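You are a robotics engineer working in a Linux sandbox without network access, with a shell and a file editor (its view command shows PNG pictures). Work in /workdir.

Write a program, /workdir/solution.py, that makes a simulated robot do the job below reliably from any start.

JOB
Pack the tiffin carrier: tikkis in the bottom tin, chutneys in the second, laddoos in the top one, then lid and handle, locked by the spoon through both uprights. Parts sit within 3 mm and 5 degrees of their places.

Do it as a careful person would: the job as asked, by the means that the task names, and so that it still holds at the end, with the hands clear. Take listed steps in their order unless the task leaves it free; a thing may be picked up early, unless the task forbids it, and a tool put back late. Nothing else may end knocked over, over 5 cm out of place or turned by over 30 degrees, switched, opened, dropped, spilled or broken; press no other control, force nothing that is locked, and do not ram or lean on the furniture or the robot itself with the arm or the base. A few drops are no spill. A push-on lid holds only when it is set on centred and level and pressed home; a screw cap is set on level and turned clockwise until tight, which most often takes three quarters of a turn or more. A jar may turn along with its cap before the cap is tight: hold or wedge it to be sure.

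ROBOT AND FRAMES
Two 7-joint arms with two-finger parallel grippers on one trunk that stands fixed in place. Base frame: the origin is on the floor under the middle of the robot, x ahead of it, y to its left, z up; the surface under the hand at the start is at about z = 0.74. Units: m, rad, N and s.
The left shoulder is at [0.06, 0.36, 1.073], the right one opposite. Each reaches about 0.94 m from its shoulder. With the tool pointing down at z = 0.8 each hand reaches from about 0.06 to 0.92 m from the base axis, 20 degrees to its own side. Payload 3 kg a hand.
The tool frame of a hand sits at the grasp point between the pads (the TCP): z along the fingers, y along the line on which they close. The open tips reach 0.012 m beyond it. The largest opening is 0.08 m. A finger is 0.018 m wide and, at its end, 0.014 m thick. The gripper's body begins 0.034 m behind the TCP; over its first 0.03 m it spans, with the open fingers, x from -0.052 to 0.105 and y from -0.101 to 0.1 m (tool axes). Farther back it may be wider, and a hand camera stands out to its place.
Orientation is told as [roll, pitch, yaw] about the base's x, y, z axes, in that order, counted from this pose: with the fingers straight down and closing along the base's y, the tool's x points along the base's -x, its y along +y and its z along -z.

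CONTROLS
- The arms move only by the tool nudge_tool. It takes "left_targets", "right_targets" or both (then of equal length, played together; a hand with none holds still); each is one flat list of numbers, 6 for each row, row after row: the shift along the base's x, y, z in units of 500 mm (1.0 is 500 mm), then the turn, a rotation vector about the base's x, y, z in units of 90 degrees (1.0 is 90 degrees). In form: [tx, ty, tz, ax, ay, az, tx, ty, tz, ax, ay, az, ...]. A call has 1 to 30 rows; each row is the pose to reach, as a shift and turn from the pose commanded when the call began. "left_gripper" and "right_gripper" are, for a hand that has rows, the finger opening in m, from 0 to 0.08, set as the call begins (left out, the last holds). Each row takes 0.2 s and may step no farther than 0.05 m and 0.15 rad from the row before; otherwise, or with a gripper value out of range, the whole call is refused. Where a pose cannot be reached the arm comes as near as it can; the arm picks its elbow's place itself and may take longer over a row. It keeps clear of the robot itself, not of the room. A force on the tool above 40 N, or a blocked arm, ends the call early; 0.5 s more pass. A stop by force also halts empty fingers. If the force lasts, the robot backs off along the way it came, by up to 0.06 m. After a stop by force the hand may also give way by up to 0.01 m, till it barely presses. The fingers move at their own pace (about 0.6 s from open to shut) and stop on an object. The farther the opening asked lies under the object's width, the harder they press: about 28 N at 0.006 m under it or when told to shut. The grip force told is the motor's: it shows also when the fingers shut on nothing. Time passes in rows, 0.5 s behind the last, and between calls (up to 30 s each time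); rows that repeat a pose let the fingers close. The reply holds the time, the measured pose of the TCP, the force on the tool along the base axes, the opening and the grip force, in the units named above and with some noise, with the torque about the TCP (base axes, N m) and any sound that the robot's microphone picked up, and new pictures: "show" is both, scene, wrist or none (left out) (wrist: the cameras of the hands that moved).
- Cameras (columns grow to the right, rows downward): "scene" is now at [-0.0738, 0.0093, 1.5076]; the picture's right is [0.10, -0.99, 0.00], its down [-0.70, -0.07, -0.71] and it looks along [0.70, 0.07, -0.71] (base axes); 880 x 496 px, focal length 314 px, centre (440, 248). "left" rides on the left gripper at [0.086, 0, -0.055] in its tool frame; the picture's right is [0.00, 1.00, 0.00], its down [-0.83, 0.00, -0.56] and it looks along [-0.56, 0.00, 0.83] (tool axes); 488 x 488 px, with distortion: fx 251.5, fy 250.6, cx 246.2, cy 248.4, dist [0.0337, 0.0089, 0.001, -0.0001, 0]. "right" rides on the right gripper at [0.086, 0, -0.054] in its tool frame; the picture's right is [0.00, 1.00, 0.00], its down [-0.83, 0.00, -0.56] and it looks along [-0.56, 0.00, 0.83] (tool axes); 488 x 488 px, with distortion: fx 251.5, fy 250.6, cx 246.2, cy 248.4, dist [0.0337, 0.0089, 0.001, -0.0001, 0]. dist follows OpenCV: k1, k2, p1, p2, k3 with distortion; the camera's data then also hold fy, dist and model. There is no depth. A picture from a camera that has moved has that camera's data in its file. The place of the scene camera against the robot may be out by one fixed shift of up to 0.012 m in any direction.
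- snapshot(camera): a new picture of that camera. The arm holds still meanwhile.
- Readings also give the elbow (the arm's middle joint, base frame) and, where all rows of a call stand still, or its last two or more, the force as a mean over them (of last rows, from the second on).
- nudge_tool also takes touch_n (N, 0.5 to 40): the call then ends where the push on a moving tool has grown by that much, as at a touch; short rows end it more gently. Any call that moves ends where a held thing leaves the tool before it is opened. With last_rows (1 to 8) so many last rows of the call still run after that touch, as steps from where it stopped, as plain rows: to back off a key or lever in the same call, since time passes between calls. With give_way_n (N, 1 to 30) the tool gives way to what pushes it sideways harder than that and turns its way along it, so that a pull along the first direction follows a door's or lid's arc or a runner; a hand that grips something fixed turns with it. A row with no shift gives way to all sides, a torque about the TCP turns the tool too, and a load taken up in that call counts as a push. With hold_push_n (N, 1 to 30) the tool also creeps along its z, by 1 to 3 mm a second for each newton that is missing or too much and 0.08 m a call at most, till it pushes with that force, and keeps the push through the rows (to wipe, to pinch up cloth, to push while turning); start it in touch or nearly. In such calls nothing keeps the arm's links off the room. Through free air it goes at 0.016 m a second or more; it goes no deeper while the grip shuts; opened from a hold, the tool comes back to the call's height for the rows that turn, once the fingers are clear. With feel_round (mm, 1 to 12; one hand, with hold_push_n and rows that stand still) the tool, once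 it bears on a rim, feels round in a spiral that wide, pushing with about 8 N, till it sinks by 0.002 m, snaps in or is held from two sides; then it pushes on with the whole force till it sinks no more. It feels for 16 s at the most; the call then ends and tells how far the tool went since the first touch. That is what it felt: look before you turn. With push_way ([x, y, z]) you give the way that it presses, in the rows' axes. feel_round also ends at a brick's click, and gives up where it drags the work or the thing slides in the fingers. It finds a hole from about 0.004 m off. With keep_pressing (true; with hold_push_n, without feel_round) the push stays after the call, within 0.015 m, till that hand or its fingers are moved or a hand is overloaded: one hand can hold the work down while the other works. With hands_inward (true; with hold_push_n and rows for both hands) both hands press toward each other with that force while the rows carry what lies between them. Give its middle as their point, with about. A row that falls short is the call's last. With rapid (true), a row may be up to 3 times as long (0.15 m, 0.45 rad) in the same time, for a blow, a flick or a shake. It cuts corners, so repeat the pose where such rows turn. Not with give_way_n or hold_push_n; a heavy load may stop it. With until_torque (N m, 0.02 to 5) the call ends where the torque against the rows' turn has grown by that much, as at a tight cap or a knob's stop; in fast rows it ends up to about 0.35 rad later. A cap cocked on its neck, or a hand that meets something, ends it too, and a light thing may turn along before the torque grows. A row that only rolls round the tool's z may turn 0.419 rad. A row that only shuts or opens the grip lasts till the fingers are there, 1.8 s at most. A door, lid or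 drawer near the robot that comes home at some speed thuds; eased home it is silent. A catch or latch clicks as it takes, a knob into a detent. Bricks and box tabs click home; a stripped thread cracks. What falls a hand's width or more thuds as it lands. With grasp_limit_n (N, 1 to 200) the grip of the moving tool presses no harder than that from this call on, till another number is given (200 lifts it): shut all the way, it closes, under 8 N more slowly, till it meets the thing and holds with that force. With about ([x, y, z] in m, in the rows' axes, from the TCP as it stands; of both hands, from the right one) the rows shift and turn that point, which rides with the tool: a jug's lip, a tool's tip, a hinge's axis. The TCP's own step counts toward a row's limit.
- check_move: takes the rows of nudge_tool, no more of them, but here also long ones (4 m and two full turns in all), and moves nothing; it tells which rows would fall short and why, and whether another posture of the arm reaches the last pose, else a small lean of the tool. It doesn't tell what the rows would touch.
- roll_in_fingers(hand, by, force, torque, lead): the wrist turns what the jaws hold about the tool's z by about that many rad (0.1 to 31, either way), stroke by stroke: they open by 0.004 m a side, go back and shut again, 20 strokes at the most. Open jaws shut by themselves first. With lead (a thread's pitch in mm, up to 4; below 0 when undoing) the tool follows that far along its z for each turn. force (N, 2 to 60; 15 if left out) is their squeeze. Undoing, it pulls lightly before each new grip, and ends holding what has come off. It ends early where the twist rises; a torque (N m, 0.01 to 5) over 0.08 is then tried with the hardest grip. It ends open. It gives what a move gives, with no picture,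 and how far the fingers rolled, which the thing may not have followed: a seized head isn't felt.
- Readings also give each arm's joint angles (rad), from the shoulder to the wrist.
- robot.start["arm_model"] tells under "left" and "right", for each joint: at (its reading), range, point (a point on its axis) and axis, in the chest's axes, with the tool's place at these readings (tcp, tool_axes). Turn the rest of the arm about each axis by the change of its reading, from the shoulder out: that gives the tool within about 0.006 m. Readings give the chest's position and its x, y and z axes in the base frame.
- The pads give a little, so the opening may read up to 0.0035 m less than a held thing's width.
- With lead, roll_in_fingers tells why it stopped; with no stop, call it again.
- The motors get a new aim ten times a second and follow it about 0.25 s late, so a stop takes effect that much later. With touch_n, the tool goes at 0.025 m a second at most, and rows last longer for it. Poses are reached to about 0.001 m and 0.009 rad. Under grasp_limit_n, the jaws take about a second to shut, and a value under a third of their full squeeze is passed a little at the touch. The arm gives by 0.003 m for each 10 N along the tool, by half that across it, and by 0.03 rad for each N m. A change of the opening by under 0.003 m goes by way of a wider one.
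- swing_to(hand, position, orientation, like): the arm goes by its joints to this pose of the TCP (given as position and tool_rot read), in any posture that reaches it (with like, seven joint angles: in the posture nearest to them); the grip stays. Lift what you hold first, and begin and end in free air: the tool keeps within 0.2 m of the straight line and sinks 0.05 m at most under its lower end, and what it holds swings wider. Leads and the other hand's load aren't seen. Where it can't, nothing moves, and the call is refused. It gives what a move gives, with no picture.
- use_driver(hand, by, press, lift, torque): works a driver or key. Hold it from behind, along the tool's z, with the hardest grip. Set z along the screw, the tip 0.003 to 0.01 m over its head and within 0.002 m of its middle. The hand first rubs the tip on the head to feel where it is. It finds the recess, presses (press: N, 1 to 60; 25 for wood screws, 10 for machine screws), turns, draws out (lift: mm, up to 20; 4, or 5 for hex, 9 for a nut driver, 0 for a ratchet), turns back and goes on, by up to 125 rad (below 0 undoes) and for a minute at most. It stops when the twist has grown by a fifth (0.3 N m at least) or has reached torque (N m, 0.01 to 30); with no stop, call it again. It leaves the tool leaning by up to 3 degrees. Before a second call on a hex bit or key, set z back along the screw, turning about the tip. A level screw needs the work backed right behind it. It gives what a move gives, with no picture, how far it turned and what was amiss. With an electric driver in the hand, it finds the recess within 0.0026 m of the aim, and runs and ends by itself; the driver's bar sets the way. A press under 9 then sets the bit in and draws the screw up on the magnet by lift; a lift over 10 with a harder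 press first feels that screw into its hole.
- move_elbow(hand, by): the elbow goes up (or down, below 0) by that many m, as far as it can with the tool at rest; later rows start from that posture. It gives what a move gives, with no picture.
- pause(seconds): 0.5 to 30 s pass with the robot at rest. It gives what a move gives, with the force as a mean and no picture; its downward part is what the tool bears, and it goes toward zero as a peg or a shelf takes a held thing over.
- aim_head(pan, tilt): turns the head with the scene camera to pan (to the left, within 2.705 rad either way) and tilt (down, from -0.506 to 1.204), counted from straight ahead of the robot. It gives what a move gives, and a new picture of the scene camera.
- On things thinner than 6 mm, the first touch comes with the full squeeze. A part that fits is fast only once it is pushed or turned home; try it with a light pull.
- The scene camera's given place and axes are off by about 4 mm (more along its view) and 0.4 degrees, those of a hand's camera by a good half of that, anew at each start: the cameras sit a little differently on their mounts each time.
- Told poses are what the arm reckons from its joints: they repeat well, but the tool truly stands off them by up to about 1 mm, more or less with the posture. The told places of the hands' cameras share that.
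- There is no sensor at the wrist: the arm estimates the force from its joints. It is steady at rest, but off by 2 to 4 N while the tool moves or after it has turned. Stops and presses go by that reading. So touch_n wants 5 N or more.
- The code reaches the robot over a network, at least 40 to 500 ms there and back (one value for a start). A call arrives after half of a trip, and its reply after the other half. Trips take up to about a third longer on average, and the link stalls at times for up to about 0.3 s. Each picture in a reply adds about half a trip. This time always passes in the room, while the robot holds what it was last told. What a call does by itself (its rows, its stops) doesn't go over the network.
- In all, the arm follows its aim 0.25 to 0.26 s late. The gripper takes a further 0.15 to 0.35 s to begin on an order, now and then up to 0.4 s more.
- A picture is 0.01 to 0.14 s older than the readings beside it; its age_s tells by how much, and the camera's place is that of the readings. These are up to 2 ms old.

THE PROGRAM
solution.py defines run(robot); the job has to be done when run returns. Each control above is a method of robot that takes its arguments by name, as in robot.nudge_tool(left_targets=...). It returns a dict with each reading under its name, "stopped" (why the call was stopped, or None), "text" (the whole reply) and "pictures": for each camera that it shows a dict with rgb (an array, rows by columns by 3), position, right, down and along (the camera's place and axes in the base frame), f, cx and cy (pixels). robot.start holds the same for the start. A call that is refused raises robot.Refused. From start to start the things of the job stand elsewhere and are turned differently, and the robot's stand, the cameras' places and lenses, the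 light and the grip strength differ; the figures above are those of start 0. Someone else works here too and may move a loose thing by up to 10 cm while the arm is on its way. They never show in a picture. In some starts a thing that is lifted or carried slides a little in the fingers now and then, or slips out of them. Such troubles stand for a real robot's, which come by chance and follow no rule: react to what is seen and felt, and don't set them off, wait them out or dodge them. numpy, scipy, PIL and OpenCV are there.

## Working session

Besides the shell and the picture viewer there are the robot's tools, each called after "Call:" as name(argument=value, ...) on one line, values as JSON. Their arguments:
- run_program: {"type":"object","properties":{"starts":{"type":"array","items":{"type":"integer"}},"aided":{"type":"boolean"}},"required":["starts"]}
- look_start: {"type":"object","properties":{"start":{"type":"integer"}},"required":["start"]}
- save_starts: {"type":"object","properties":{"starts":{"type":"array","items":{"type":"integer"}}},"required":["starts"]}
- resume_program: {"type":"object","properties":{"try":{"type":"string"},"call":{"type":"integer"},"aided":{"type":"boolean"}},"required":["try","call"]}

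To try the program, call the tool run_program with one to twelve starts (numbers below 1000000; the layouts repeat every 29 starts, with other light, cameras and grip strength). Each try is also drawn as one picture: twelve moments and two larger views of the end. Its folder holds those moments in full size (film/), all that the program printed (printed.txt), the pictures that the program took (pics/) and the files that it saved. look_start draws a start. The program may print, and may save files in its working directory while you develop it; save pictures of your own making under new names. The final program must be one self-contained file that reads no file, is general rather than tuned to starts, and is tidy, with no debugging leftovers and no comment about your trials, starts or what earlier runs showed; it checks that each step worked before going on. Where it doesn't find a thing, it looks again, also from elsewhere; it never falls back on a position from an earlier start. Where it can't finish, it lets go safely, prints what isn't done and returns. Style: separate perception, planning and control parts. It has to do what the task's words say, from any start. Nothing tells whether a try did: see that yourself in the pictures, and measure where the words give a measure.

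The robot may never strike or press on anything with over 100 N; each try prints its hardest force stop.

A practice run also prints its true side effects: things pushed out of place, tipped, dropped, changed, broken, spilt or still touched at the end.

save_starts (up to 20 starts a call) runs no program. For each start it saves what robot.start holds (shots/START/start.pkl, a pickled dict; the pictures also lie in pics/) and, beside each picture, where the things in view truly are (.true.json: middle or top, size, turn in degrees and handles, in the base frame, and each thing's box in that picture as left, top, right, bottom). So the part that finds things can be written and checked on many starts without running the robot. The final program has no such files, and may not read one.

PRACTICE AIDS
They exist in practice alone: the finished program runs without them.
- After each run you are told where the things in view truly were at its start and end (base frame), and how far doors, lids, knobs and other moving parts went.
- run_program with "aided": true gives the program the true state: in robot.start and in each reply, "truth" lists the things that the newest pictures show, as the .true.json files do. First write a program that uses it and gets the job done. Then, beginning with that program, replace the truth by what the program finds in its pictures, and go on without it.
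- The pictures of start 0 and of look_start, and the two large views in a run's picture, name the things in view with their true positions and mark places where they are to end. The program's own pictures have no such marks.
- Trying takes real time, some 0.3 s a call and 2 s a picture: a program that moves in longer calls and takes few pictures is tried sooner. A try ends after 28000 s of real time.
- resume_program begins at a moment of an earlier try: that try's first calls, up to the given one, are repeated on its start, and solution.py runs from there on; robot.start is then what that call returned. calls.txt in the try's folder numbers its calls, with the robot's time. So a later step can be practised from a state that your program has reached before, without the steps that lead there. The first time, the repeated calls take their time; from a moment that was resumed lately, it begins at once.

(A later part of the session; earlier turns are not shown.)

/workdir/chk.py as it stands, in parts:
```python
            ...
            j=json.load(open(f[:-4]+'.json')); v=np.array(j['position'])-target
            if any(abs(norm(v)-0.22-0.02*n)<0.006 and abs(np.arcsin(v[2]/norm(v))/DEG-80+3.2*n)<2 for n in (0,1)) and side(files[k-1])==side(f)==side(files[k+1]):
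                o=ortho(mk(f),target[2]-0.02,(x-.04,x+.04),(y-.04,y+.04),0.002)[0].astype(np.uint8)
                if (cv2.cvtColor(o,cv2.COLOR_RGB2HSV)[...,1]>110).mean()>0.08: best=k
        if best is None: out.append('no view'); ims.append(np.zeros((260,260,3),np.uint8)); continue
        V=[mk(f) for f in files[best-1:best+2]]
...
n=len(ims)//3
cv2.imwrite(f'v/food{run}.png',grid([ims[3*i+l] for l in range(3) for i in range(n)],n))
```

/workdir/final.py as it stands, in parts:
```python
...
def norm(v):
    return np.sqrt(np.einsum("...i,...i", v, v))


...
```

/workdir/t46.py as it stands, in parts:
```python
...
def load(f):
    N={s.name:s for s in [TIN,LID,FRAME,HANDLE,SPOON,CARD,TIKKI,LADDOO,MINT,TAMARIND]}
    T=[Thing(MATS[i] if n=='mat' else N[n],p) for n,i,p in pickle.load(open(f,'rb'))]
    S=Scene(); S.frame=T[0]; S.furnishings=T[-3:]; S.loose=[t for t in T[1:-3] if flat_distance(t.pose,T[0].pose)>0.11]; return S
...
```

View /workdir/v/c2.png

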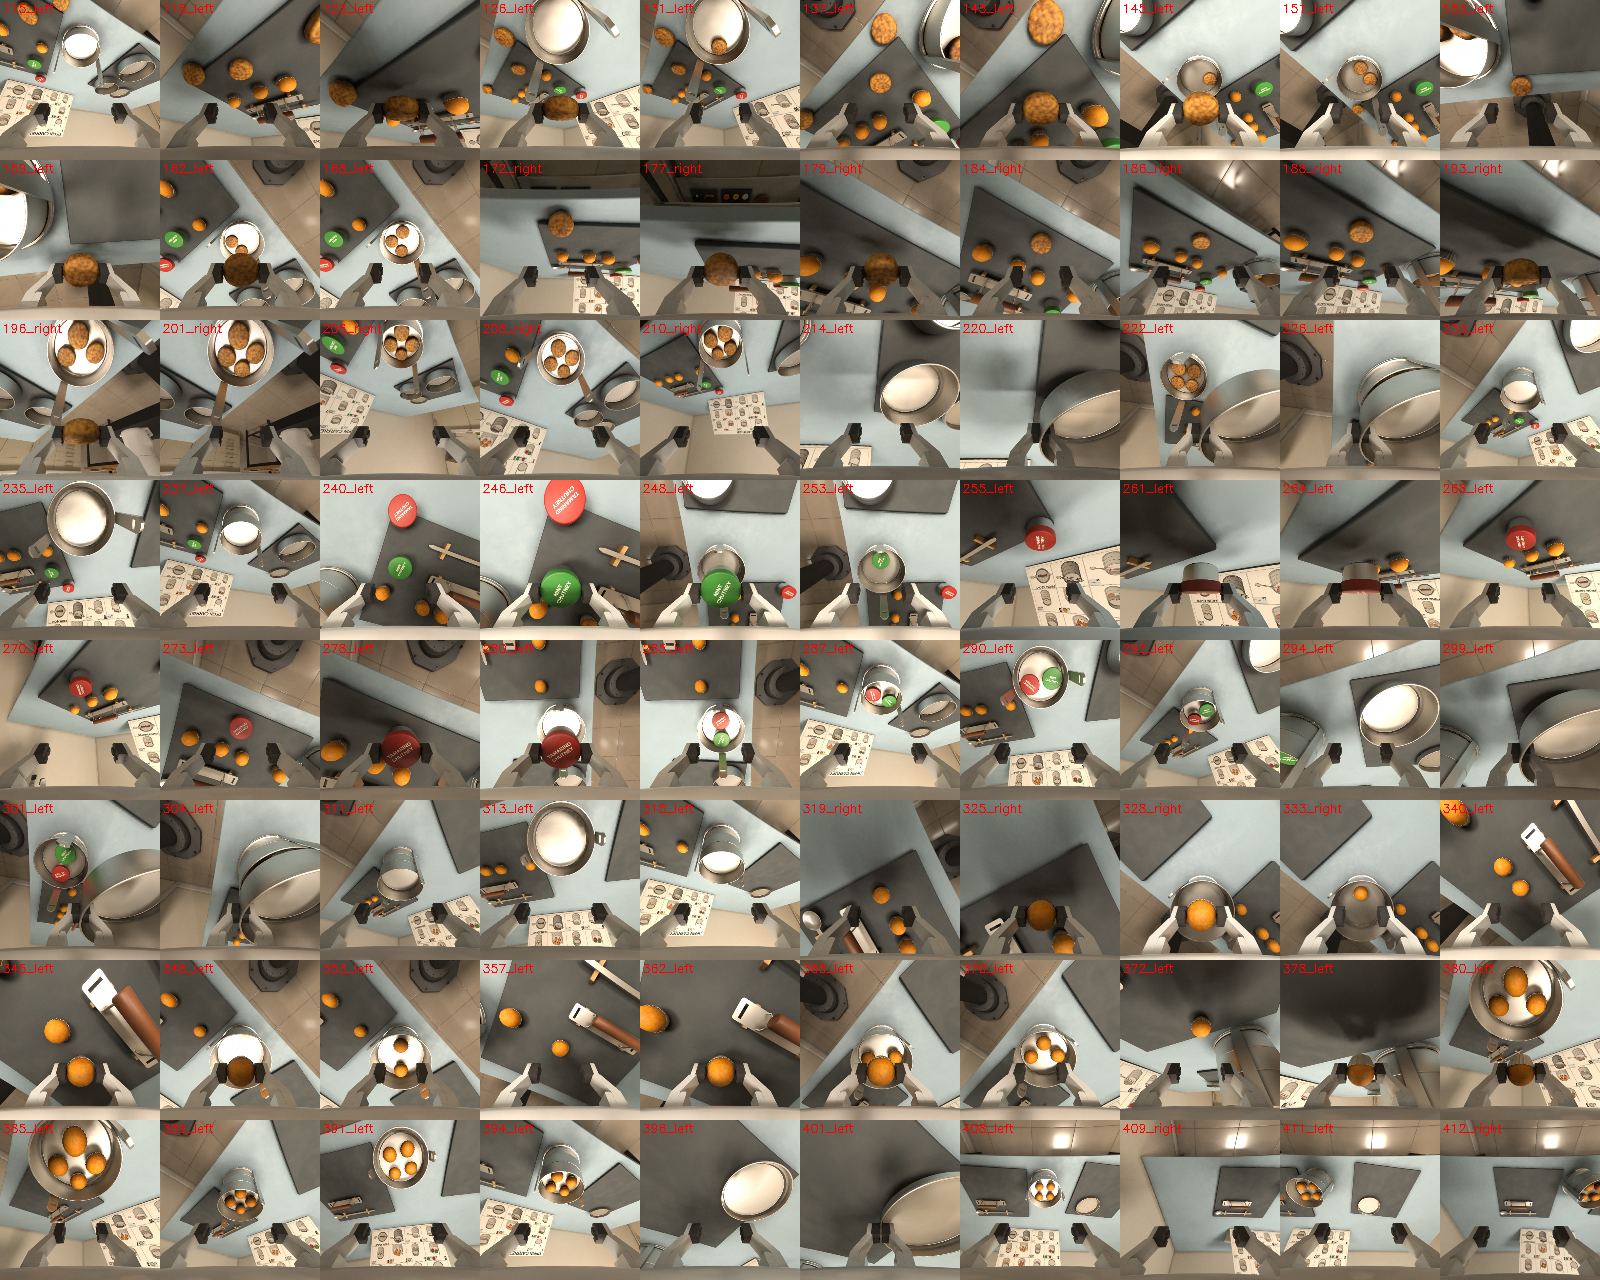

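```bash
cd /workdir; sed -e 's/for n in (0,1))/for n in (0,1,2,3,4))/' -e 's/<0.006 and/<0.011 and/' -e 's/3.2\*n)<2 /3.2*n)<4 /' -e "s#v/food{run}.png#v/foodb{run}.png#" chk.py > chk3.py; python3 chk3.py 048 887:0.636,0.186,90; python3 chk3.py 049 889:0.619,0.182,82; python3 - <<'E'
import json,glob,numpy as np,os
for d,t,ids in (('runs/048_start887',(0.636,0.186,0.785),range(200,215)),('runs/049_start889',(0.619,0.182,0.87),range(255,300))):
    for f in sorted(glob.glob(d+'/pics/*.json')):
        k=int(os.path.basename(f).split('_')[0])
        if k in ids:
            v=np.array(json.load(open(f))['position'])-t; print(os.path.basename(f),round(np.linalg.norm(v),3),round(np.degrees(np.arcsin(v[2]/np.linalg.norm(v)))))
E
```

```text
887 ['tilted'] [1.4, 0.9] [1.1, 1.0, 0.7, 1.2]
889 [] [2.0, 0.4] [0.9, 1.2, 0.9, 1.9]
201_right.json 0.194 69
206_right.json 0.302 55
208_right.json 0.259 74
210_right.json 0.303 55
214_left.json 0.22 37
258_right.json 0.184 64
263_right.json 0.184 64
270_left.json 0.387 8
275_left.json 0.383 2
278_left.json 0.179 60
284_left.json 0.182 58
287_left.json 0.287 11
292_left.json 0.283 2
295_left.json 0.182 59
```

View /workdir/v/food049.png

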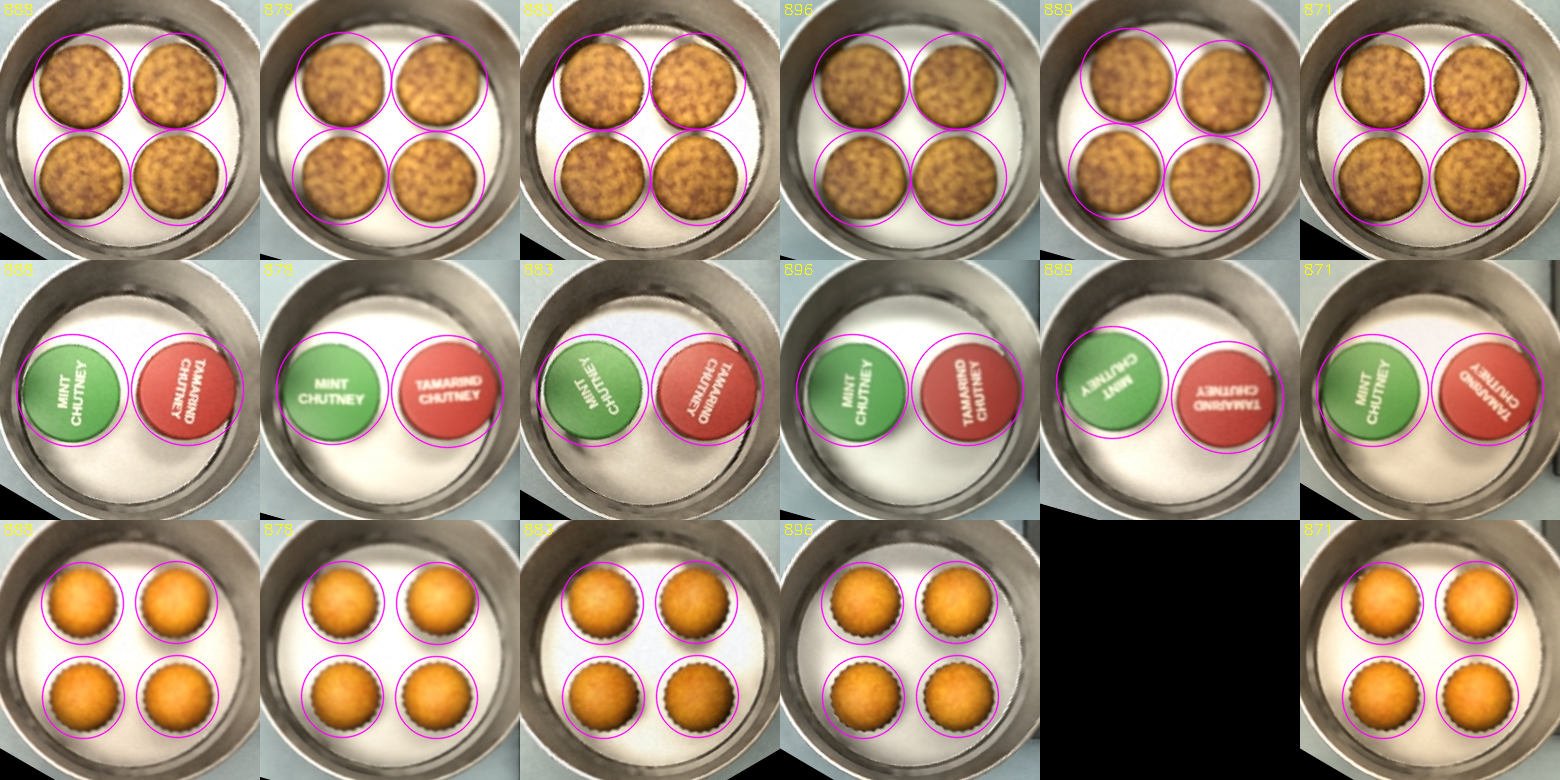

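```bash
cd /workdir; sed -e "s#        if best is None: out#        builtins.print('level',level,'filter chose',best and os.path.basename(files[best]))\n        if level==1: best=[os.path.basename(f) for f in files].index('208_right.png')\n        if best is None: out#" chk3.py > chk4.py; python3 chk4.py 048 887:0.636,0.186,90; python3 - <<'E'
import cv2,numpy as np,glob
a=cv2.imread('v/foodb048.png'); print(a.shape)
cv2.imwrite('v/f887.png',np.hstack([a[i*260:(i+1)*260] for i in range(3)]))
print(sorted(glob.glob('runs/049_start871/film/*')))
E
```

```text
level 1 filter chose 328_right.png
level 2 filter chose 290_left.png
level 3 filter chose 476_left.png
887 [1.4, 0.3, 1.4, 1.3] [1.4, 0.9] [1.1, 1.0, 0.7, 1.2]
(780, 260, 3)
['runs/049_start871/film/00_0s.png', 'runs/049_start871/film/01_55s.png', 'runs/049_start871/film/02_80s.png', 'runs/049_start871/film/03_114s.png', 'runs/049_start871/film/04_154s.png', 'runs/049_start871/film/05_231s.png', 'runs/049_start871/film/06_289s.png', 'runs/049_start871/film/07_362s.png', 'runs/049_start871/film/08_450s.png', 'runs/049_start871/film/09_637s.png', 'runs/049_start871/film/10_789s.png', 'runs/049_start871/film/11_963s.png']
```

View /workdir/v/f887.png

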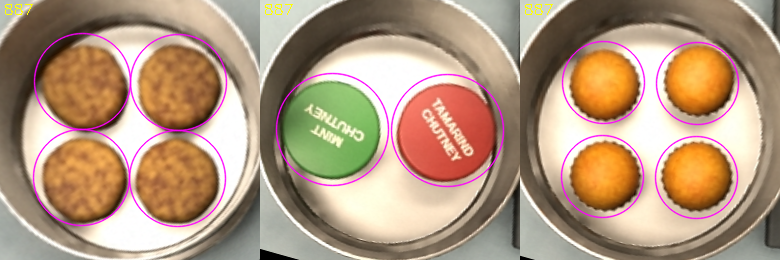

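```bash
cd /workdir; cat sv.py; python3 sv.py 048/884 048/885 048/887 049/878 049/871
```

```text
from dev import *
import sys
ims=[]
for r in sys.argv[1:]:
    d=rundir(r)
    files=sorted([f for f in glob.glob(d+'/pics/*.png') if 'scene' not in f],key=lambda p:int(os.path.basename(p).split('_')[0]))
    P=[np.array(json.load(open(f[:-4]+'.json'))['position']) for f in files]
    ks=[k for k,p in enumerate(P) if k>5 and norm(p-P[2])<0.004]
    print(r,[os.path.basename(files[k]) for k in ks])
    for k in ks:
        for j in range(k-2,k+2):
            im=cv2.resize(cv2.imread(files[j]),(240,240)); cv2.putText(im,r+' '+os.path.basename(files[j])[:-4],(3,14),0,0.5,(0,0,255),1); ims.append(im)
cv2.imwrite('v/sv.png',grid(ims,8))
048/884 ['072_left.png']
048/885 ['166_left.png', '291_left.png', '351_left.png']
048/887 ['049_left.png', '408_left.png', '444_left.png']
049/878 ['348_left.png']
049/871 ['090_left.png', '286_left.png']
```

Call:
run_program(starts=[870,872,873,874,875,876])

```text
start 870: the program ran to its end; ended at 935 s after 461 calls; force stops 0; side effects: none; picture: runs/050_start870/film.png
truly, at the start (base frame, m): tiffin frame middle [0.842, 0.015, 0.824], turned -8.0 degrees; tiffin tin middle [0.632, 0.208, 0.776], turned -90.0 degrees; tiffin tin middle [0.624, 0.426, 0.776], turned 149.0 degrees; tiffin tin middle [0.797, 0.208, 0.776], turned -90.0 degrees; shallow tiffin lid middle [0.838, 0.402, 0.761], turned 169.0 degrees; fried tikki middle [0.585, -0.031, 0.748], turned 8.0 degrees; laddoo middle [0.645, -0.052, 0.756], turned 9.0 degrees; fried tikki middle [0.589, -0.213, 0.76], turned -132.0 degrees; laddoo middle [0.66, -0.252, 0.768], turned -83.0 degrees; fried tikki middle [0.596, -0.337, 0.76],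 turned 17.0 degrees; laddoo middle [0.669, -0.328, 0.768], turned -83.0 degrees; fried tikki middle [0.605, -0.412, 0.76], turned 67.0 degrees; laddoo middle [0.667, -0.386, 0.768], turned 32.0 degrees; mint chutney middle [0.757, -0.131, 0.768], turned -138.0 degrees; tamarind chutney middle [0.844, -0.157, 0.768], turned -77.0 degrees; carrying handle middle [0.751, -0.325, 0.787], turned -83.0 degrees
truly, at the end (base frame, m): tiffin frame middle [0.615, 0.045, 0.824], turned -90.0 degrees; tiffin tin middle [0.615, 0.045, 0.851], turned -91.0 degrees; tiffin tin middle [0.616, 0.045, 0.767], turned 73.0 degrees; tiffin tin middle [0.616, 0.045, 0.809], turned -135.0 degrees; shallow tiffin lid middle [0.615, 0.045, 0.878], turned 171.0 degrees; carrying handle middle [0.615, 0.044, 0.91], turned -91.0 degrees; locking spoon middle [0.614, 0.021, 0.889], turned -91.0 degrees; tin board middle [0.715, 0.29, 0.746], turned -90.0 degrees; food board middle [0.711, -0.285, 0.752], turned -83.0 degrees
Trouble: the tikki is not where it was
The carrier is packed and locked.

start 872: the program ran to its end; ended at 1021 s after 470 calls; force stops 0; side effects: none; picture: runs/050_start872/film.png
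truly, at the start (base frame, m): tiffin frame middle [0.801, 0.116, 0.824], turned -7.0 degrees; tiffin tin middle [0.678, 0.321, 0.776], turned -92.0 degrees; tiffin tin middle [0.662, 0.578, 0.774], turned -20.0 degrees; tiffin tin middle [0.861, 0.309, 0.776], turned -141.0 degrees; shallow tiffin lid middle [0.88, 0.506, 0.761], turned -69.0 degrees; fried tikki middle [0.662, 0.016, 0.757], turned 101.0 degrees; laddoo middle [0.709, -0.066, 0.768], turned -14.0 degrees; fried tikki middle [0.653, -0.13, 0.76], turned 165.0 degrees; laddoo middle [0.718, -0.121, 0.768], turned -92.0 degrees; fried tikki middle [0.643, -0.195, 0.76], turned 8.0 degrees; laddoo middle [0.716, -0.197, 0.768], turned -92.0 degrees; fried tikki middle [0.585, -0.292, 0.754], turned -124.0 degrees; laddoo middle [0.706, -0.252, 0.768], turned -9.0 degrees; mint chutney middle [0.8, -0.034, 0.768], turned -92.0 degrees; tamarind chutney middle [0.881, -0.036, 0.768], turned -92.0 degrees; carrying handle middle [0.797, -0.207, 0.787], turned -92.0 degrees
truly, at the end (base frame, m): tiffin frame middle [0.651, 0.146, 0.824], turned 90.0 degrees; tiffin tin middle [0.653, 0.146, 0.809], turned -104.0 degrees; tiffin tin middle [0.653, 0.146, 0.767], turned -113.0 degrees; tiffin tin middle [0.652, 0.146, 0.851], turned -125.0 degrees; shallow tiffin lid middle [0.653, 0.145, 0.878], turned -59.0 degrees; carrying handle middle [0.651, 0.145, 0.91], turned -90.0 degrees; locking spoon middle [0.651, 0.122, 0.889], turned -90.0 degrees; food board middle [0.764, -0.161, 0.752], turned -92.0 degrees
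Trouble: the left arm was stopped in row 5 (left hand): the held thing left the tool; the commanded pose is now the measured one
The carrier is packed and locked.

start 873: the program ran to its end; ended at 992 s after 438 calls; force stops 0; side effects: none; picture: runs/050_start873/film.png
truly, at the start (base frame, m): tiffin frame middle [0.716, 0.119, 0.824], turned -74.0 degrees; tiffin tin middle [0.64, 0.307, 0.776], turned -85.0 degrees; tiffin tin middle [0.6, 0.506, 0.776], turned -42.0 degrees; tiffin tin middle [0.804, 0.321, 0.776], turned -85.0 degrees; shallow tiffin lid middle [0.843, 0.524, 0.761], turned -124.0 degrees; fried tikki middle [0.592, -0.016, 0.76], turned -42.0 degrees; laddoo middle [0.668, -0.046, 0.768], turned -90.0 degrees; fried tikki middle [0.535, -0.105, 0.748], turned -146.0 degrees; laddoo middle [0.668, -0.122, 0.768], turned -90.0 degrees; fried tikki middle [0.606, -0.162, 0.76], turned 16.0 degrees; laddoo middle [0.668, -0.198, 0.768], turned -90.0 degrees; fried tikki middle [0.548, -0.268, 0.756], turned -28.0 degrees; laddoo middle [0.673, -0.255, 0.768], turned -104.0 degrees; mint chutney middle [0.762, -0.058, 0.768], turned 178.0 degrees; tamarind chutney middle [0.86, -0.001, 0.768], turned 137.0 degrees; carrying handle middle [0.75, -0.205, 0.787], turned -90.0 degrees
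truly, at the end (base frame, m): tiffin frame middle [0.666, 0.097, 0.824], turned -91.0 degrees; tiffin tin middle [0.667, 0.097, 0.809], turned -149.0 degrees; tiffin tin middle [0.667, 0.098, 0.767], turned -129.0 degrees; tiffin tin middle [0.667, 0.097, 0.851], turned -143.0 degrees; shallow tiffin lid middle [0.667, 0.097, 0.878], turned -95.0 degrees; carrying handle middle [0.667, 0.097, 0.91], turned -91.0 degrees; locking spoon middle [0.666, 0.073, 0.889], turned -91.0 degrees; food board middle [0.715, -0.16, 0.752], turned -90.0 degrees; tin board middle [0.715, 0.396, 0.746], turned -85.0 degrees
Trouble: the frame is not where it was
The carrier is packed and locked.

start 874: the program ran to its end; ended at 862 s after 423 calls; force stops 0; side effects: none; picture: runs/050_start874/film.png
truly, at the start (base frame, m): tiffin frame middle [0.637, 0.139, 0.824], turned 12.0 degrees; tiffin tin middle [0.633, 0.316, 0.776], turned -90.0 degrees; tiffin tin middle [0.6, 0.561, 0.776], turned 16.0 degrees; tiffin tin middle [0.798, 0.316, 0.776], turned -90.0 degrees; shallow tiffin lid middle [0.796, 0.525, 0.761], turned 154.0 degrees; fried tikki middle [0.595, -0.038, 0.76], turned 20.0 degrees; laddoo middle [0.662, -0.051, 0.768], turned 139.0 degrees; fried tikki middle [0.581, -0.139, 0.76], turned -39.0 degrees; laddoo middle [0.654, -0.138, 0.768], turned -89.0 degrees; fried tikki middle [0.582, -0.215, 0.76], turned 11.0 degrees; laddoo middle [0.639, -0.223, 0.768], turned -91.0 degrees; fried tikki middle [0.522, -0.317, 0.748], turned -2.0 degrees; laddoo middle [0.656, -0.29, 0.768], turned -89.0 degrees; mint chutney middle [0.741, -0.023, 0.768], turned 69.0 degrees; tamarind chutney middle [0.853, -0.042, 0.768], turned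 96.0 degrees; carrying handle middle [0.737, -0.22, 0.787], turned -89.0 degrees
truly, at the end (base frame, m): tiffin frame middle [0.598, 0.095, 0.824], turned 90.0 degrees; tiffin tin middle [0.599, 0.094, 0.851], turned -157.0 degrees; tiffin tin middle [0.599, 0.095, 0.767], turned -76.0 degrees; tiffin tin middle [0.599, 0.094, 0.809], turned -156.0 degrees; shallow tiffin lid middle [0.598, 0.094, 0.878], turned 124.0 degrees; carrying handle middle [0.598, 0.095, 0.91], turned -90.0 degrees; locking spoon middle [0.599, 0.07, 0.889], turned -91.0 degrees; food board middle [0.702, -0.176, 0.752], turned -89.0 degrees; tin board middle [0.716, 0.399, 0.746], turned -90.0 degrees
Trouble: the tin is not in the fingers
The carrier is packed and locked.

start 875: the program ran to its end; ended at 1039 s after 438 calls; force stops 0; side effects: none; picture: runs/050_start875/film.png
truly, at the start (base frame, m): tiffin frame middle [0.791, 0.052, 0.824], turned -82.0 degrees; tiffin tin middle [0.638, 0.246, 0.776], turned -86.0 degrees; tiffin tin middle [0.641, 0.479, 0.776], turned 13.0 degrees; tiffin tin middle [0.802, 0.259, 0.776], turned -86.0 degrees; shallow tiffin lid middle [0.824, 0.429, 0.761], turned -152.0 degrees; fried tikki middle [0.609, -0.022, 0.748], turned -66.0 degrees; laddoo middle [0.652, -0.095, 0.768], turned -178.0 degrees; fried tikki middle [0.596, -0.173, 0.76], turned -45.0 degrees; laddoo middle [0.669, -0.179, 0.768], turned -95.0 degrees; fried tikki middle [0.59, -0.248, 0.76], turned 5.0 degrees; laddoo middle [0.662, -0.254, 0.768], turned -95.0 degrees; fried tikki middle [0.583, -0.324, 0.76], turned 55.0 degrees; laddoo middle [0.656, -0.33, 0.768], turned -95.0 degrees; mint chutney middle [0.755, -0.096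, 0.768], turned -95.0 degrees; tamarind chutney middle [0.859, -0.114, 0.768], turned -128.0 degrees; carrying handle middle [0.743, -0.268, 0.787], turned -95.0 degrees
truly, at the end (base frame, m): tiffin frame middle [0.599, 0.081, 0.824], turned -90.0 degrees; tiffin tin middle [0.6, 0.08, 0.851], turned -82.0 degrees; tiffin tin middle [0.6, 0.08, 0.767], turned -70.0 degrees; tiffin tin middle [0.6, 0.079, 0.809], turned -140.0 degrees; shallow tiffin lid middle [0.599, 0.081, 0.878], turned -165.0 degrees; carrying handle middle [0.599, 0.081, 0.91], turned -90.0 degrees; locking spoon middle [0.6, 0.057, 0.889], turned -90.0 degrees; food board middle [0.712, -0.22, 0.752], turned -95.0 degrees; tin board middle [0.714, 0.335, 0.746], turned -86.0 degrees
Trouble: the tikki is not in the fingers
The carrier is packed and locked.

start 876: the program ran to its end; ended at 1027 s after 486 calls; force stops 0; side effects: none; picture: runs/050_start876/film.png
truly, at the start (base frame, m): tiffin frame middle [0.821, 0.054, 0.824], turned -110.0 degrees; tiffin tin middle [0.621, 0.249, 0.776], turned -87.0 degrees; tiffin tin middle [0.605, 0.488, 0.776], turned -11.0 degrees; tiffin tin middle [0.786, 0.259, 0.776], turned -87.0 degrees; shallow tiffin lid middle [0.807, 0.489, 0.761], turned -45.0 degrees; fried tikki middle [0.532, -0.108, 0.754], turned -38.0 degrees; laddoo middle [0.612, -0.09, 0.768], turned 81.0 degrees; fried tikki middle [0.592, -0.205, 0.76], turned -37.0 degrees; laddoo middle [0.665, -0.201, 0.768], turned -87.0 degrees; fried tikki middle [0.597, -0.281, 0.76], turned 13.0 degrees; laddoo middle [0.67, -0.277, 0.768], turned -87.0 degrees; fried tikki middle [0.55, -0.389, 0.755], turned 75.0 degrees; laddoo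 middle [0.674, -0.353, 0.768], turned -87.0 degrees; mint chutney middle [0.739, -0.107, 0.768], turned -87.0 degrees; tamarind chutney middle [0.821, -0.102, 0.768], turned -87.0 degrees; carrying handle middle [0.752, -0.279, 0.787], turned -87.0 degrees
truly, at the end (base frame, m): tiffin frame middle [0.637, 0.037, 0.824], turned -90.0 degrees; tiffin tin middle [0.637, 0.038, 0.851], turned -132.0 degrees; tiffin tin middle [0.636, 0.038, 0.767], turned -96.0 degrees; tiffin tin middle [0.637, 0.038, 0.809], turned -152.0 degrees; shallow tiffin lid middle [0.636, 0.037, 0.878], turned -65.0 degrees; carrying handle middle [0.637, 0.037, 0.91], turned -90.0 degrees; locking spoon middle [0.636, 0.013, 0.889], turned -89.0 degrees; food board middle [0.714, -0.236, 0.752], turned -87.0 degrees; tin board middle [0.699, 0.336, 0.746], turned -87.0 degrees
Trouble: the right arm was stopped in row 8 (right hand): the held thing left the tool; the commanded pose is now the measured one
Trouble: the laddoo is not in the fingers
The carrier is packed and locked.
```

```bash
cd /workdir; python3 chk.py 050 870:0.615,0.045,90 872:0.651,0.146,90 873:0.666,0.097,89 874:0.598,0.095,90 875:0.599,0.081,90 876:0.637,0.037,90
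```

```text
870 [0.3, 0.4, 0.2, 0.6] [1.2, 0.8] [0.2, 1.6, 1.4, 1.3]
872 [0.7, 1.3, 1.0, 0.8] [0.4, 0.4] [0.8, 0.7, 2.1, 1.1]
873 [2.6, 0.8, 1.3, 0.8] [1.3, 1.3] [0.7, 0.2, 1.2, 1.0]
874 [1.0, 0.5, 1.1, 0.8] [0.4, 0.5] [0.5, 0.7, 1.5, 0.2]
875 [0.5, 0.3, 1.0, 0.8] [1.1, 0.3] [0.8, 2.1, 0.3, 1.6]
876 [0.8, 1.3, 2.9, 2.0] [0.9, 2.0] [1.3, 1.3, 0.7, 1.1]
```

View /workdir/v/sv.png

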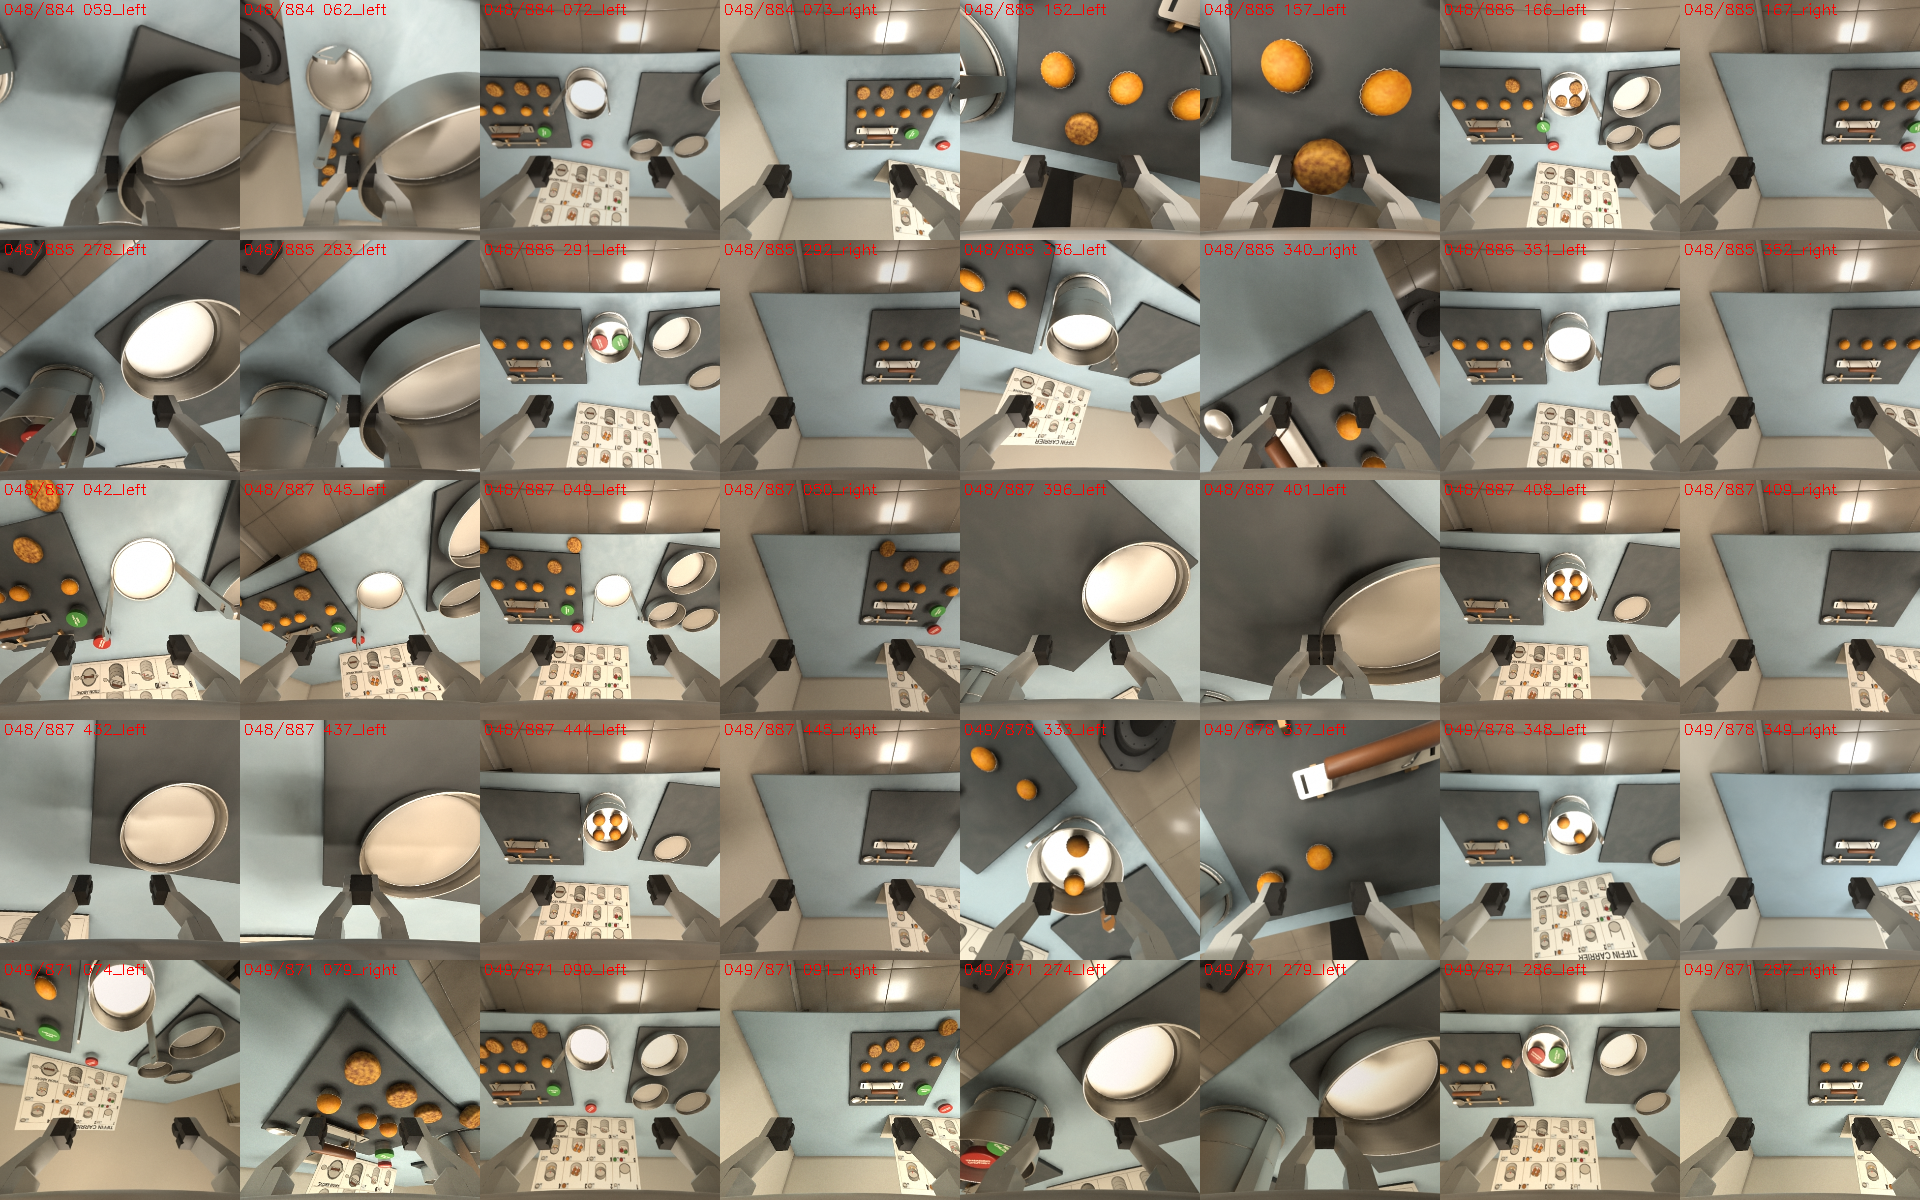

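Call:
run_program(starts=[879,881,882,886,890,892])

```text
start 879: the program ran to its end; ended at 1046 s after 470 calls; force stops 0; side effects: none; picture: runs/051_start879/film.png
truly, at the start (base frame, m): tiffin frame middle [0.694, 0.122, 0.824], turned -87.0 degrees; tiffin tin middle [0.634, 0.321, 0.776], turned -92.0 degrees; tiffin tin middle [0.622, 0.508, 0.776], turned 73.0 degrees; tiffin tin middle [0.799, 0.315, 0.776], turned -92.0 degrees; shallow tiffin lid middle [0.805, 0.532, 0.761], turned 97.0 degrees; fried tikki middle [0.587, 0.011, 0.757], turned -123.0 degrees; laddoo middle [0.661, -0.055, 0.768], turned 126.0 degrees; fried tikki middle [0.6, -0.125, 0.76], turned -39.0 degrees; laddoo middle [0.673, -0.124, 0.768], turned -89.0 degrees; fried tikki middle [0.556, -0.221, 0.757], turned -62.0 degrees; laddoo middle [0.681, -0.188, 0.768], turned -155.0 degrees; fried tikki middle [0.603, -0.314, 0.76], turned 127.0 degrees; laddoo middle [0.67, -0.301, 0.768], turned 114.0 degrees; mint chutney middle [0.75, -0.032, 0.768], turned -89.0 degrees; tamarind chutney middle [0.843, -0.011, 0.768], turned 132.0 degrees; carrying handle middle [0.757, -0.205, 0.787], turned -89.0 degrees
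truly, at the end (base frame, m): tiffin frame middle [0.617, 0.139, 0.824], turned -89.0 degrees; tiffin tin middle [0.617, 0.139, 0.851], turned -107.0 degrees; tiffin tin middle [0.618, 0.139, 0.767], turned -15.0 degrees; tiffin tin middle [0.617, 0.138, 0.809], turned -156.0 degrees; shallow tiffin lid middle [0.616, 0.139, 0.878], turned 76.0 degrees; carrying handle middle [0.617, 0.139, 0.91], turned -90.0 degrees; locking spoon middle [0.618, 0.115, 0.889], turned -89.0 degrees; food board middle [0.721, -0.161, 0.752], turned -89.0 degrees
Trouble: the tikki is not in the fingers
The carrier is packed and locked.

start 881: the program ran to its end; ended at 1032 s after 500 calls; force stops 0; side effects: none; picture: runs/051_start881/film.png
truly, at the start (base frame, m): tiffin frame middle [0.824, 0.081, 0.824], turned 6.0 degrees; tiffin tin middle [0.616, 0.272, 0.776], turned -93.0 degrees; tiffin tin middle [0.59, 0.499, 0.776], turned 57.0 degrees; tiffin tin middle [0.78, 0.264, 0.776], turned -93.0 degrees; shallow tiffin lid middle [0.862, 0.46, 0.761], turned -136.0 degrees; fried tikki middle [0.592, -0.052, 0.76], turned 90.0 degrees; laddoo middle [0.683, 0.048, 0.757], turned -53.0 degrees; fried tikki middle [0.595, -0.172, 0.76], turned -40.0 degrees; laddoo middle [0.668, -0.172, 0.768], turned -90.0 degrees; fried tikki middle [0.595, -0.248, 0.76], turned 10.0 degrees; laddoo middle [0.668, -0.248, 0.768], turned -90.0 degrees; fried tikki middle [0.572, -0.33, 0.76], turned -106.0 degrees; laddoo middle [0.668, -0.324, 0.768], turned -90.0 degrees; mint chutney middle [0.747, -0.082, 0.768], turned -90.0 degrees; tamarind chutney middle [0.823, -0.057, 0.768], turned 179.0 degrees; carrying handle middle [0.75, -0.255, 0.787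], turned -90.0 degrees
truly, at the end (base frame, m): tiffin frame middle [0.591, 0.096, 0.824], turned 90.0 degrees; tiffin tin middle [0.592, 0.096, 0.851], turned -102.0 degrees; tiffin tin middle [0.592, 0.095, 0.809], turned -29.0 degrees; tiffin tin middle [0.592, 0.096, 0.767], turned -156.0 degrees; shallow tiffin lid middle [0.592, 0.096, 0.878], turned -93.0 degrees; carrying handle middle [0.592, 0.096, 0.91], turned -90.0 degrees; locking spoon middle [0.591, 0.072, 0.889], turned -89.0 degrees; food board middle [0.715, -0.21, 0.752], turned -90.0 degrees; tin board middle [0.702, 0.35, 0.746], turned -93.0 degrees
Trouble: the right arm was stopped in row 5 (right hand): the held thing left the tool; the commanded pose is now the measured one
Trouble: the fingers met something on their way to the mint chutney
Trouble: the right arm was stopped in row 14 (right hand): the held thing left the tool; the commanded pose is now the measured one
The carrier is packed and locked.

start 882: the program ran to its end; ended at 969 s after 464 calls; force stops 0; side effects: none; picture: runs/051_start882/film.png
truly, at the start (base frame, m): tiffin frame middle [0.686, 0.027, 0.824], turned 97.0 degrees; tiffin tin middle [0.631, 0.205, 0.776], turned -91.0 degrees; tiffin tin middle [0.648, 0.39, 0.776], turned 126.0 degrees; tiffin tin middle [0.796, 0.202, 0.776], turned -91.0 degrees; shallow tiffin lid middle [0.845, 0.43, 0.761], turned 54.0 degrees; fried tikki middle [0.559, -0.039, 0.748], turned 23.0 degrees; laddoo middle [0.668, -0.146, 0.768], turned -90.0 degrees; fried tikki middle [0.541, -0.228, 0.755], turned 18.0 degrees; laddoo middle [0.672, -0.21, 0.768], turned -33.0 degrees; fried tikki middle [0.595, -0.298, 0.76], turned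 10.0 degrees; laddoo middle [0.668, -0.298, 0.768], turned -90.0 degrees; fried tikki middle [0.561, -0.368, 0.76], turned 19.0 degrees; laddoo middle [0.668, -0.374, 0.768], turned -90.0 degrees; mint chutney middle [0.747, -0.132, 0.768], turned -90.0 degrees; tamarind chutney middle [0.865, -0.047, 0.756], turned -134.0 degrees; carrying handle middle [0.75, -0.305, 0.787], turned -90.0 degrees
truly, at the end (base frame, m): tiffin frame middle [0.686, 0.027, 0.824], turned 97.0 degrees; tiffin tin middle [0.687, 0.027, 0.809], turned -136.0 degrees; tiffin tin middle [0.686, 0.027, 0.767], turned 57.0 degrees; tiffin tin middle [0.686, 0.027, 0.851], turned -142.0 degrees; shallow tiffin lid middle [0.686, 0.027, 0.878], turned 74.0 degrees; carrying handle middle [0.686, 0.028, 0.91], turned -83.0 degrees; locking spoon middle [0.688, 0.003, 0.889], turned -83.0 degrees; tin board middle [0.715, 0.286, 0.746], turned -91.0 degrees; food board middle [0.715, -0.26, 0.752], turned -90.0 degrees
Trouble: the right arm was stopped in row 11 (right hand): the arm was blocked (forearm on something outside); the commanded pose is now the measured one
Trouble: the tin is not where it was
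The carrier is packed and locked.

start 886: the program ran to its end; ended at 808 s after 398 calls; force stops 0; side effects: none; picture: runs/051_start886/film.png
truly, at the start (base frame, m): tiffin frame middle [0.723, 0.127, 0.824], turned -90.0 degrees; tiffin tin middle [0.603, 0.315, 0.776], turned 166.0 degrees; tiffin tin middle [0.654, 0.502, 0.776], turned 88.0 degrees; tiffin tin middle [0.802, 0.325, 0.776], turned -90.0 degrees; shallow tiffin lid middle [0.857, 0.553, 0.761], turned 167.0 degrees; fried tikki middle [0.569, -0.041, 0.76], turned -151.0 degrees; laddoo middle [0.642, -0.057, 0.768], turned -77.0 degrees; fried tikki middle [0.589, -0.142, 0.76], turned 77.0 degrees; laddoo middle [0.674, -0.134, 0.768], turned -91.0 degrees; fried tikki middle [0.599, -0.209, 0.76], turned 9.0 degrees; laddoo middle [0.661, -0.201, 0.768], turned 172.0 degrees; fried tikki middle [0.604, -0.313, 0.76], turned 140.0 degrees; laddoo middle [0.693, -0.276, 0.768], turned -81.0 degrees; mint chutney middle [0.755, -0.046, 0.768], turned -91.0 degrees; tamarind chutney middle [0.865, -0.021, 0.768], turned 38.0 degrees; carrying handle middle [0.754, -0.219, 0.787], turned -91.0 degrees
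truly, at the end (base frame, m): tiffin frame middle [0.61, 0.086, 0.824], turned -90.0 degrees; tiffin tin middle [0.61, 0.086, 0.851], turned 121.0 degrees; tiffin tin middle [0.611, 0.087, 0.767], turned 6.0 degrees; tiffin tin middle [0.61, 0.087, 0.809], turned -154.0 degrees; shallow tiffin lid middle [0.611, 0.086, 0.878], turned 174.0 degrees; carrying handle middle [0.611, 0.087, 0.91], turned -90.0 degrees; locking spoon middle [0.611, 0.063, 0.889], turned -91.0 degrees; food board middle [0.72, -0.174, 0.752], turned -91.0 degrees
The carrier is packed and locked.

start 890: the program ran to its end; ended at 987 s after 430 calls; force stops 0; side effects: none; picture: runs/051_start890/film.png
truly, at the start (base frame, m): tiffin frame middle [0.78, 0.065, 0.824], turned 20.0 degrees; tiffin tin middle [0.614, 0.265, 0.776], turned -92.0 degrees; tiffin tin middle [0.601, 0.486, 0.776], turned 62.0 degrees; tiffin tin middle [0.779, 0.26, 0.776], turned -92.0 degrees; shallow tiffin lid middle [0.828, 0.503, 0.76], turned 44.0 degrees; fried tikki middle [0.57, -0.04, 0.756], turned -24.0 degrees; laddoo middle [0.664, -0.106, 0.768], turned -94.0 degrees; fried tikki middle [0.559, -0.177, 0.76], turned -95.0 degrees; laddoo middle [0.635, -0.19, 0.768], turned -169.0 degrees; fried tikki middle [0.581, -0.254, 0.76], turned 6.0 degrees; laddoo middle [0.654, -0.258, 0.768], turned -94.0 degrees; fried tikki middle [0.576, -0.329, 0.76], turned 56.0 degrees; laddoo middle [0.649, -0.334, 0.768], turned -94.0 degrees; mint chutney middle [0.743, -0.097, 0.768], turned -94.0 degrees; tamarind chutney middle [0.829, -0.088, 0.768], turned 103.0 degrees; carrying handle middle [0.735, -0.27, 0.787], turned -94.0 degrees
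truly, at the end (base frame, m): tiffin frame middle [0.598, 0.088, 0.824], turned 90.0 degrees; tiffin tin middle [0.598, 0.089, 0.851], turned -104.0 degrees; tiffin tin middle [0.598, 0.088, 0.767], turned -19.0 degrees; tiffin tin middle [0.598, 0.088, 0.809], turned -155.0 degrees; shallow tiffin lid middle [0.597, 0.089, 0.878], turned 53.0 degrees; carrying handle middle [0.598, 0.088, 0.91], turned -90.0 degrees; locking spoon middle [0.597, 0.064, 0.889], turned -89.0 degrees; food board middle [0.703, -0.223, 0.752], turned -94.0 degrees; tin board middle [0.699, 0.345, 0.746], turned -92.0 degrees
Trouble: the tamarind chutney is not in the fingers
The carrier is packed and locked.

start 892: the program ran to its end; ended at 810 s after 402 calls; force stops 0; side effects: none; picture: runs/051_start892/film.png
truly, at the start (base frame, m): tiffin frame middle [0.803, 0.12, 0.824], turned -143.0 degrees; tiffin tin middle [0.639, 0.322, 0.776], turned -91.0 degrees; tiffin tin middle [0.614, 0.532, 0.776], turned 161.0 degrees; tiffin tin middle [0.804, 0.32, 0.776], turned -91.0 degrees; shallow tiffin lid middle [0.827, 0.504, 0.761], turned -55.0 degrees; fried tikki middle [0.579, 0.065, 0.748], turned -64.0 degrees; laddoo middle [0.679, -0.067, 0.768], turned 126.0 degrees; fried tikki middle [0.596, -0.128, 0.76], turned -42.0 degrees; laddoo middle [0.669, -0.131, 0.768], turned -92.0 degrees; fried tikki middle [0.592, -0.204, 0.76], turned 8.0 degrees; laddoo middle [0.665, -0.207, 0.768], turned -92.0 degrees; fried tikki middle [0.553, -0.268, 0.76], turned 85.0 degrees; laddoo middle [0.662, -0.283, 0.768], turned -92.0 degrees; mint chutney middle [0.751, -0.081, 0.768], turned 114.0 degrees; tamarind chutney middle [0.833, -0.047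, 0.768], turned -92.0 degrees; carrying handle middle [0.747, -0.217, 0.787], turned -92.0 degrees
truly, at the end (base frame, m): tiffin frame middle [0.607, 0.087, 0.824], turned -90.0 degrees; tiffin tin middle [0.609, 0.087, 0.851], turned -130.0 degrees; tiffin tin middle [0.609, 0.087, 0.767], turned 71.0 degrees; tiffin tin middle [0.609, 0.086, 0.809], turned -154.0 degrees; shallow tiffin lid middle [0.608, 0.087, 0.878], turned -58.0 degrees; carrying handle middle [0.608, 0.087, 0.91], turned -89.0 degrees; locking spoon middle [0.608, 0.064, 0.889], turned -90.0 degrees; food board middle [0.714, -0.171, 0.752], turned -92.0 degrees
The carrier is packed and locked.
```

```bash
cd /workdir; ls runs/051_start882 runs/051_start882/film; grep -n -i 'block\|stop' runs/051_start882/calls.txt | cut -c1-200 | head; head -3 runs/051_start882/calls.txt | cut -c1-250; python3 sv.py 051/882 051/881; wc -l src/*.py
```

```text
runs/051_start882:
calls.txt
film
film.png
pics
printed.txt
solution.py

runs/051_start882/film:
00_0s.png
01_54s.png
02_79s.png
03_145s.png
04_190s.png
05_243s.png
06_307s.png
07_391s.png
08_493s.png
09_648s.png
10_803s.png
11_969s.png
1 1.8 s nudge_tool
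2 1.9 s snapshot
3 2.0 s snapshot
051/882 ['032_left.png', '274_left.png']
051/881 ['124_left.png', '243_left.png', '440_left.png']
   109 src/00_head.py
   408 src/20_camera.py
   281 src/30_shapes.py
   526 src/40_find.py
   423 src/50_plan.py
   172 src/60_control.py
   651 src/70_job.py
  2570 total
```

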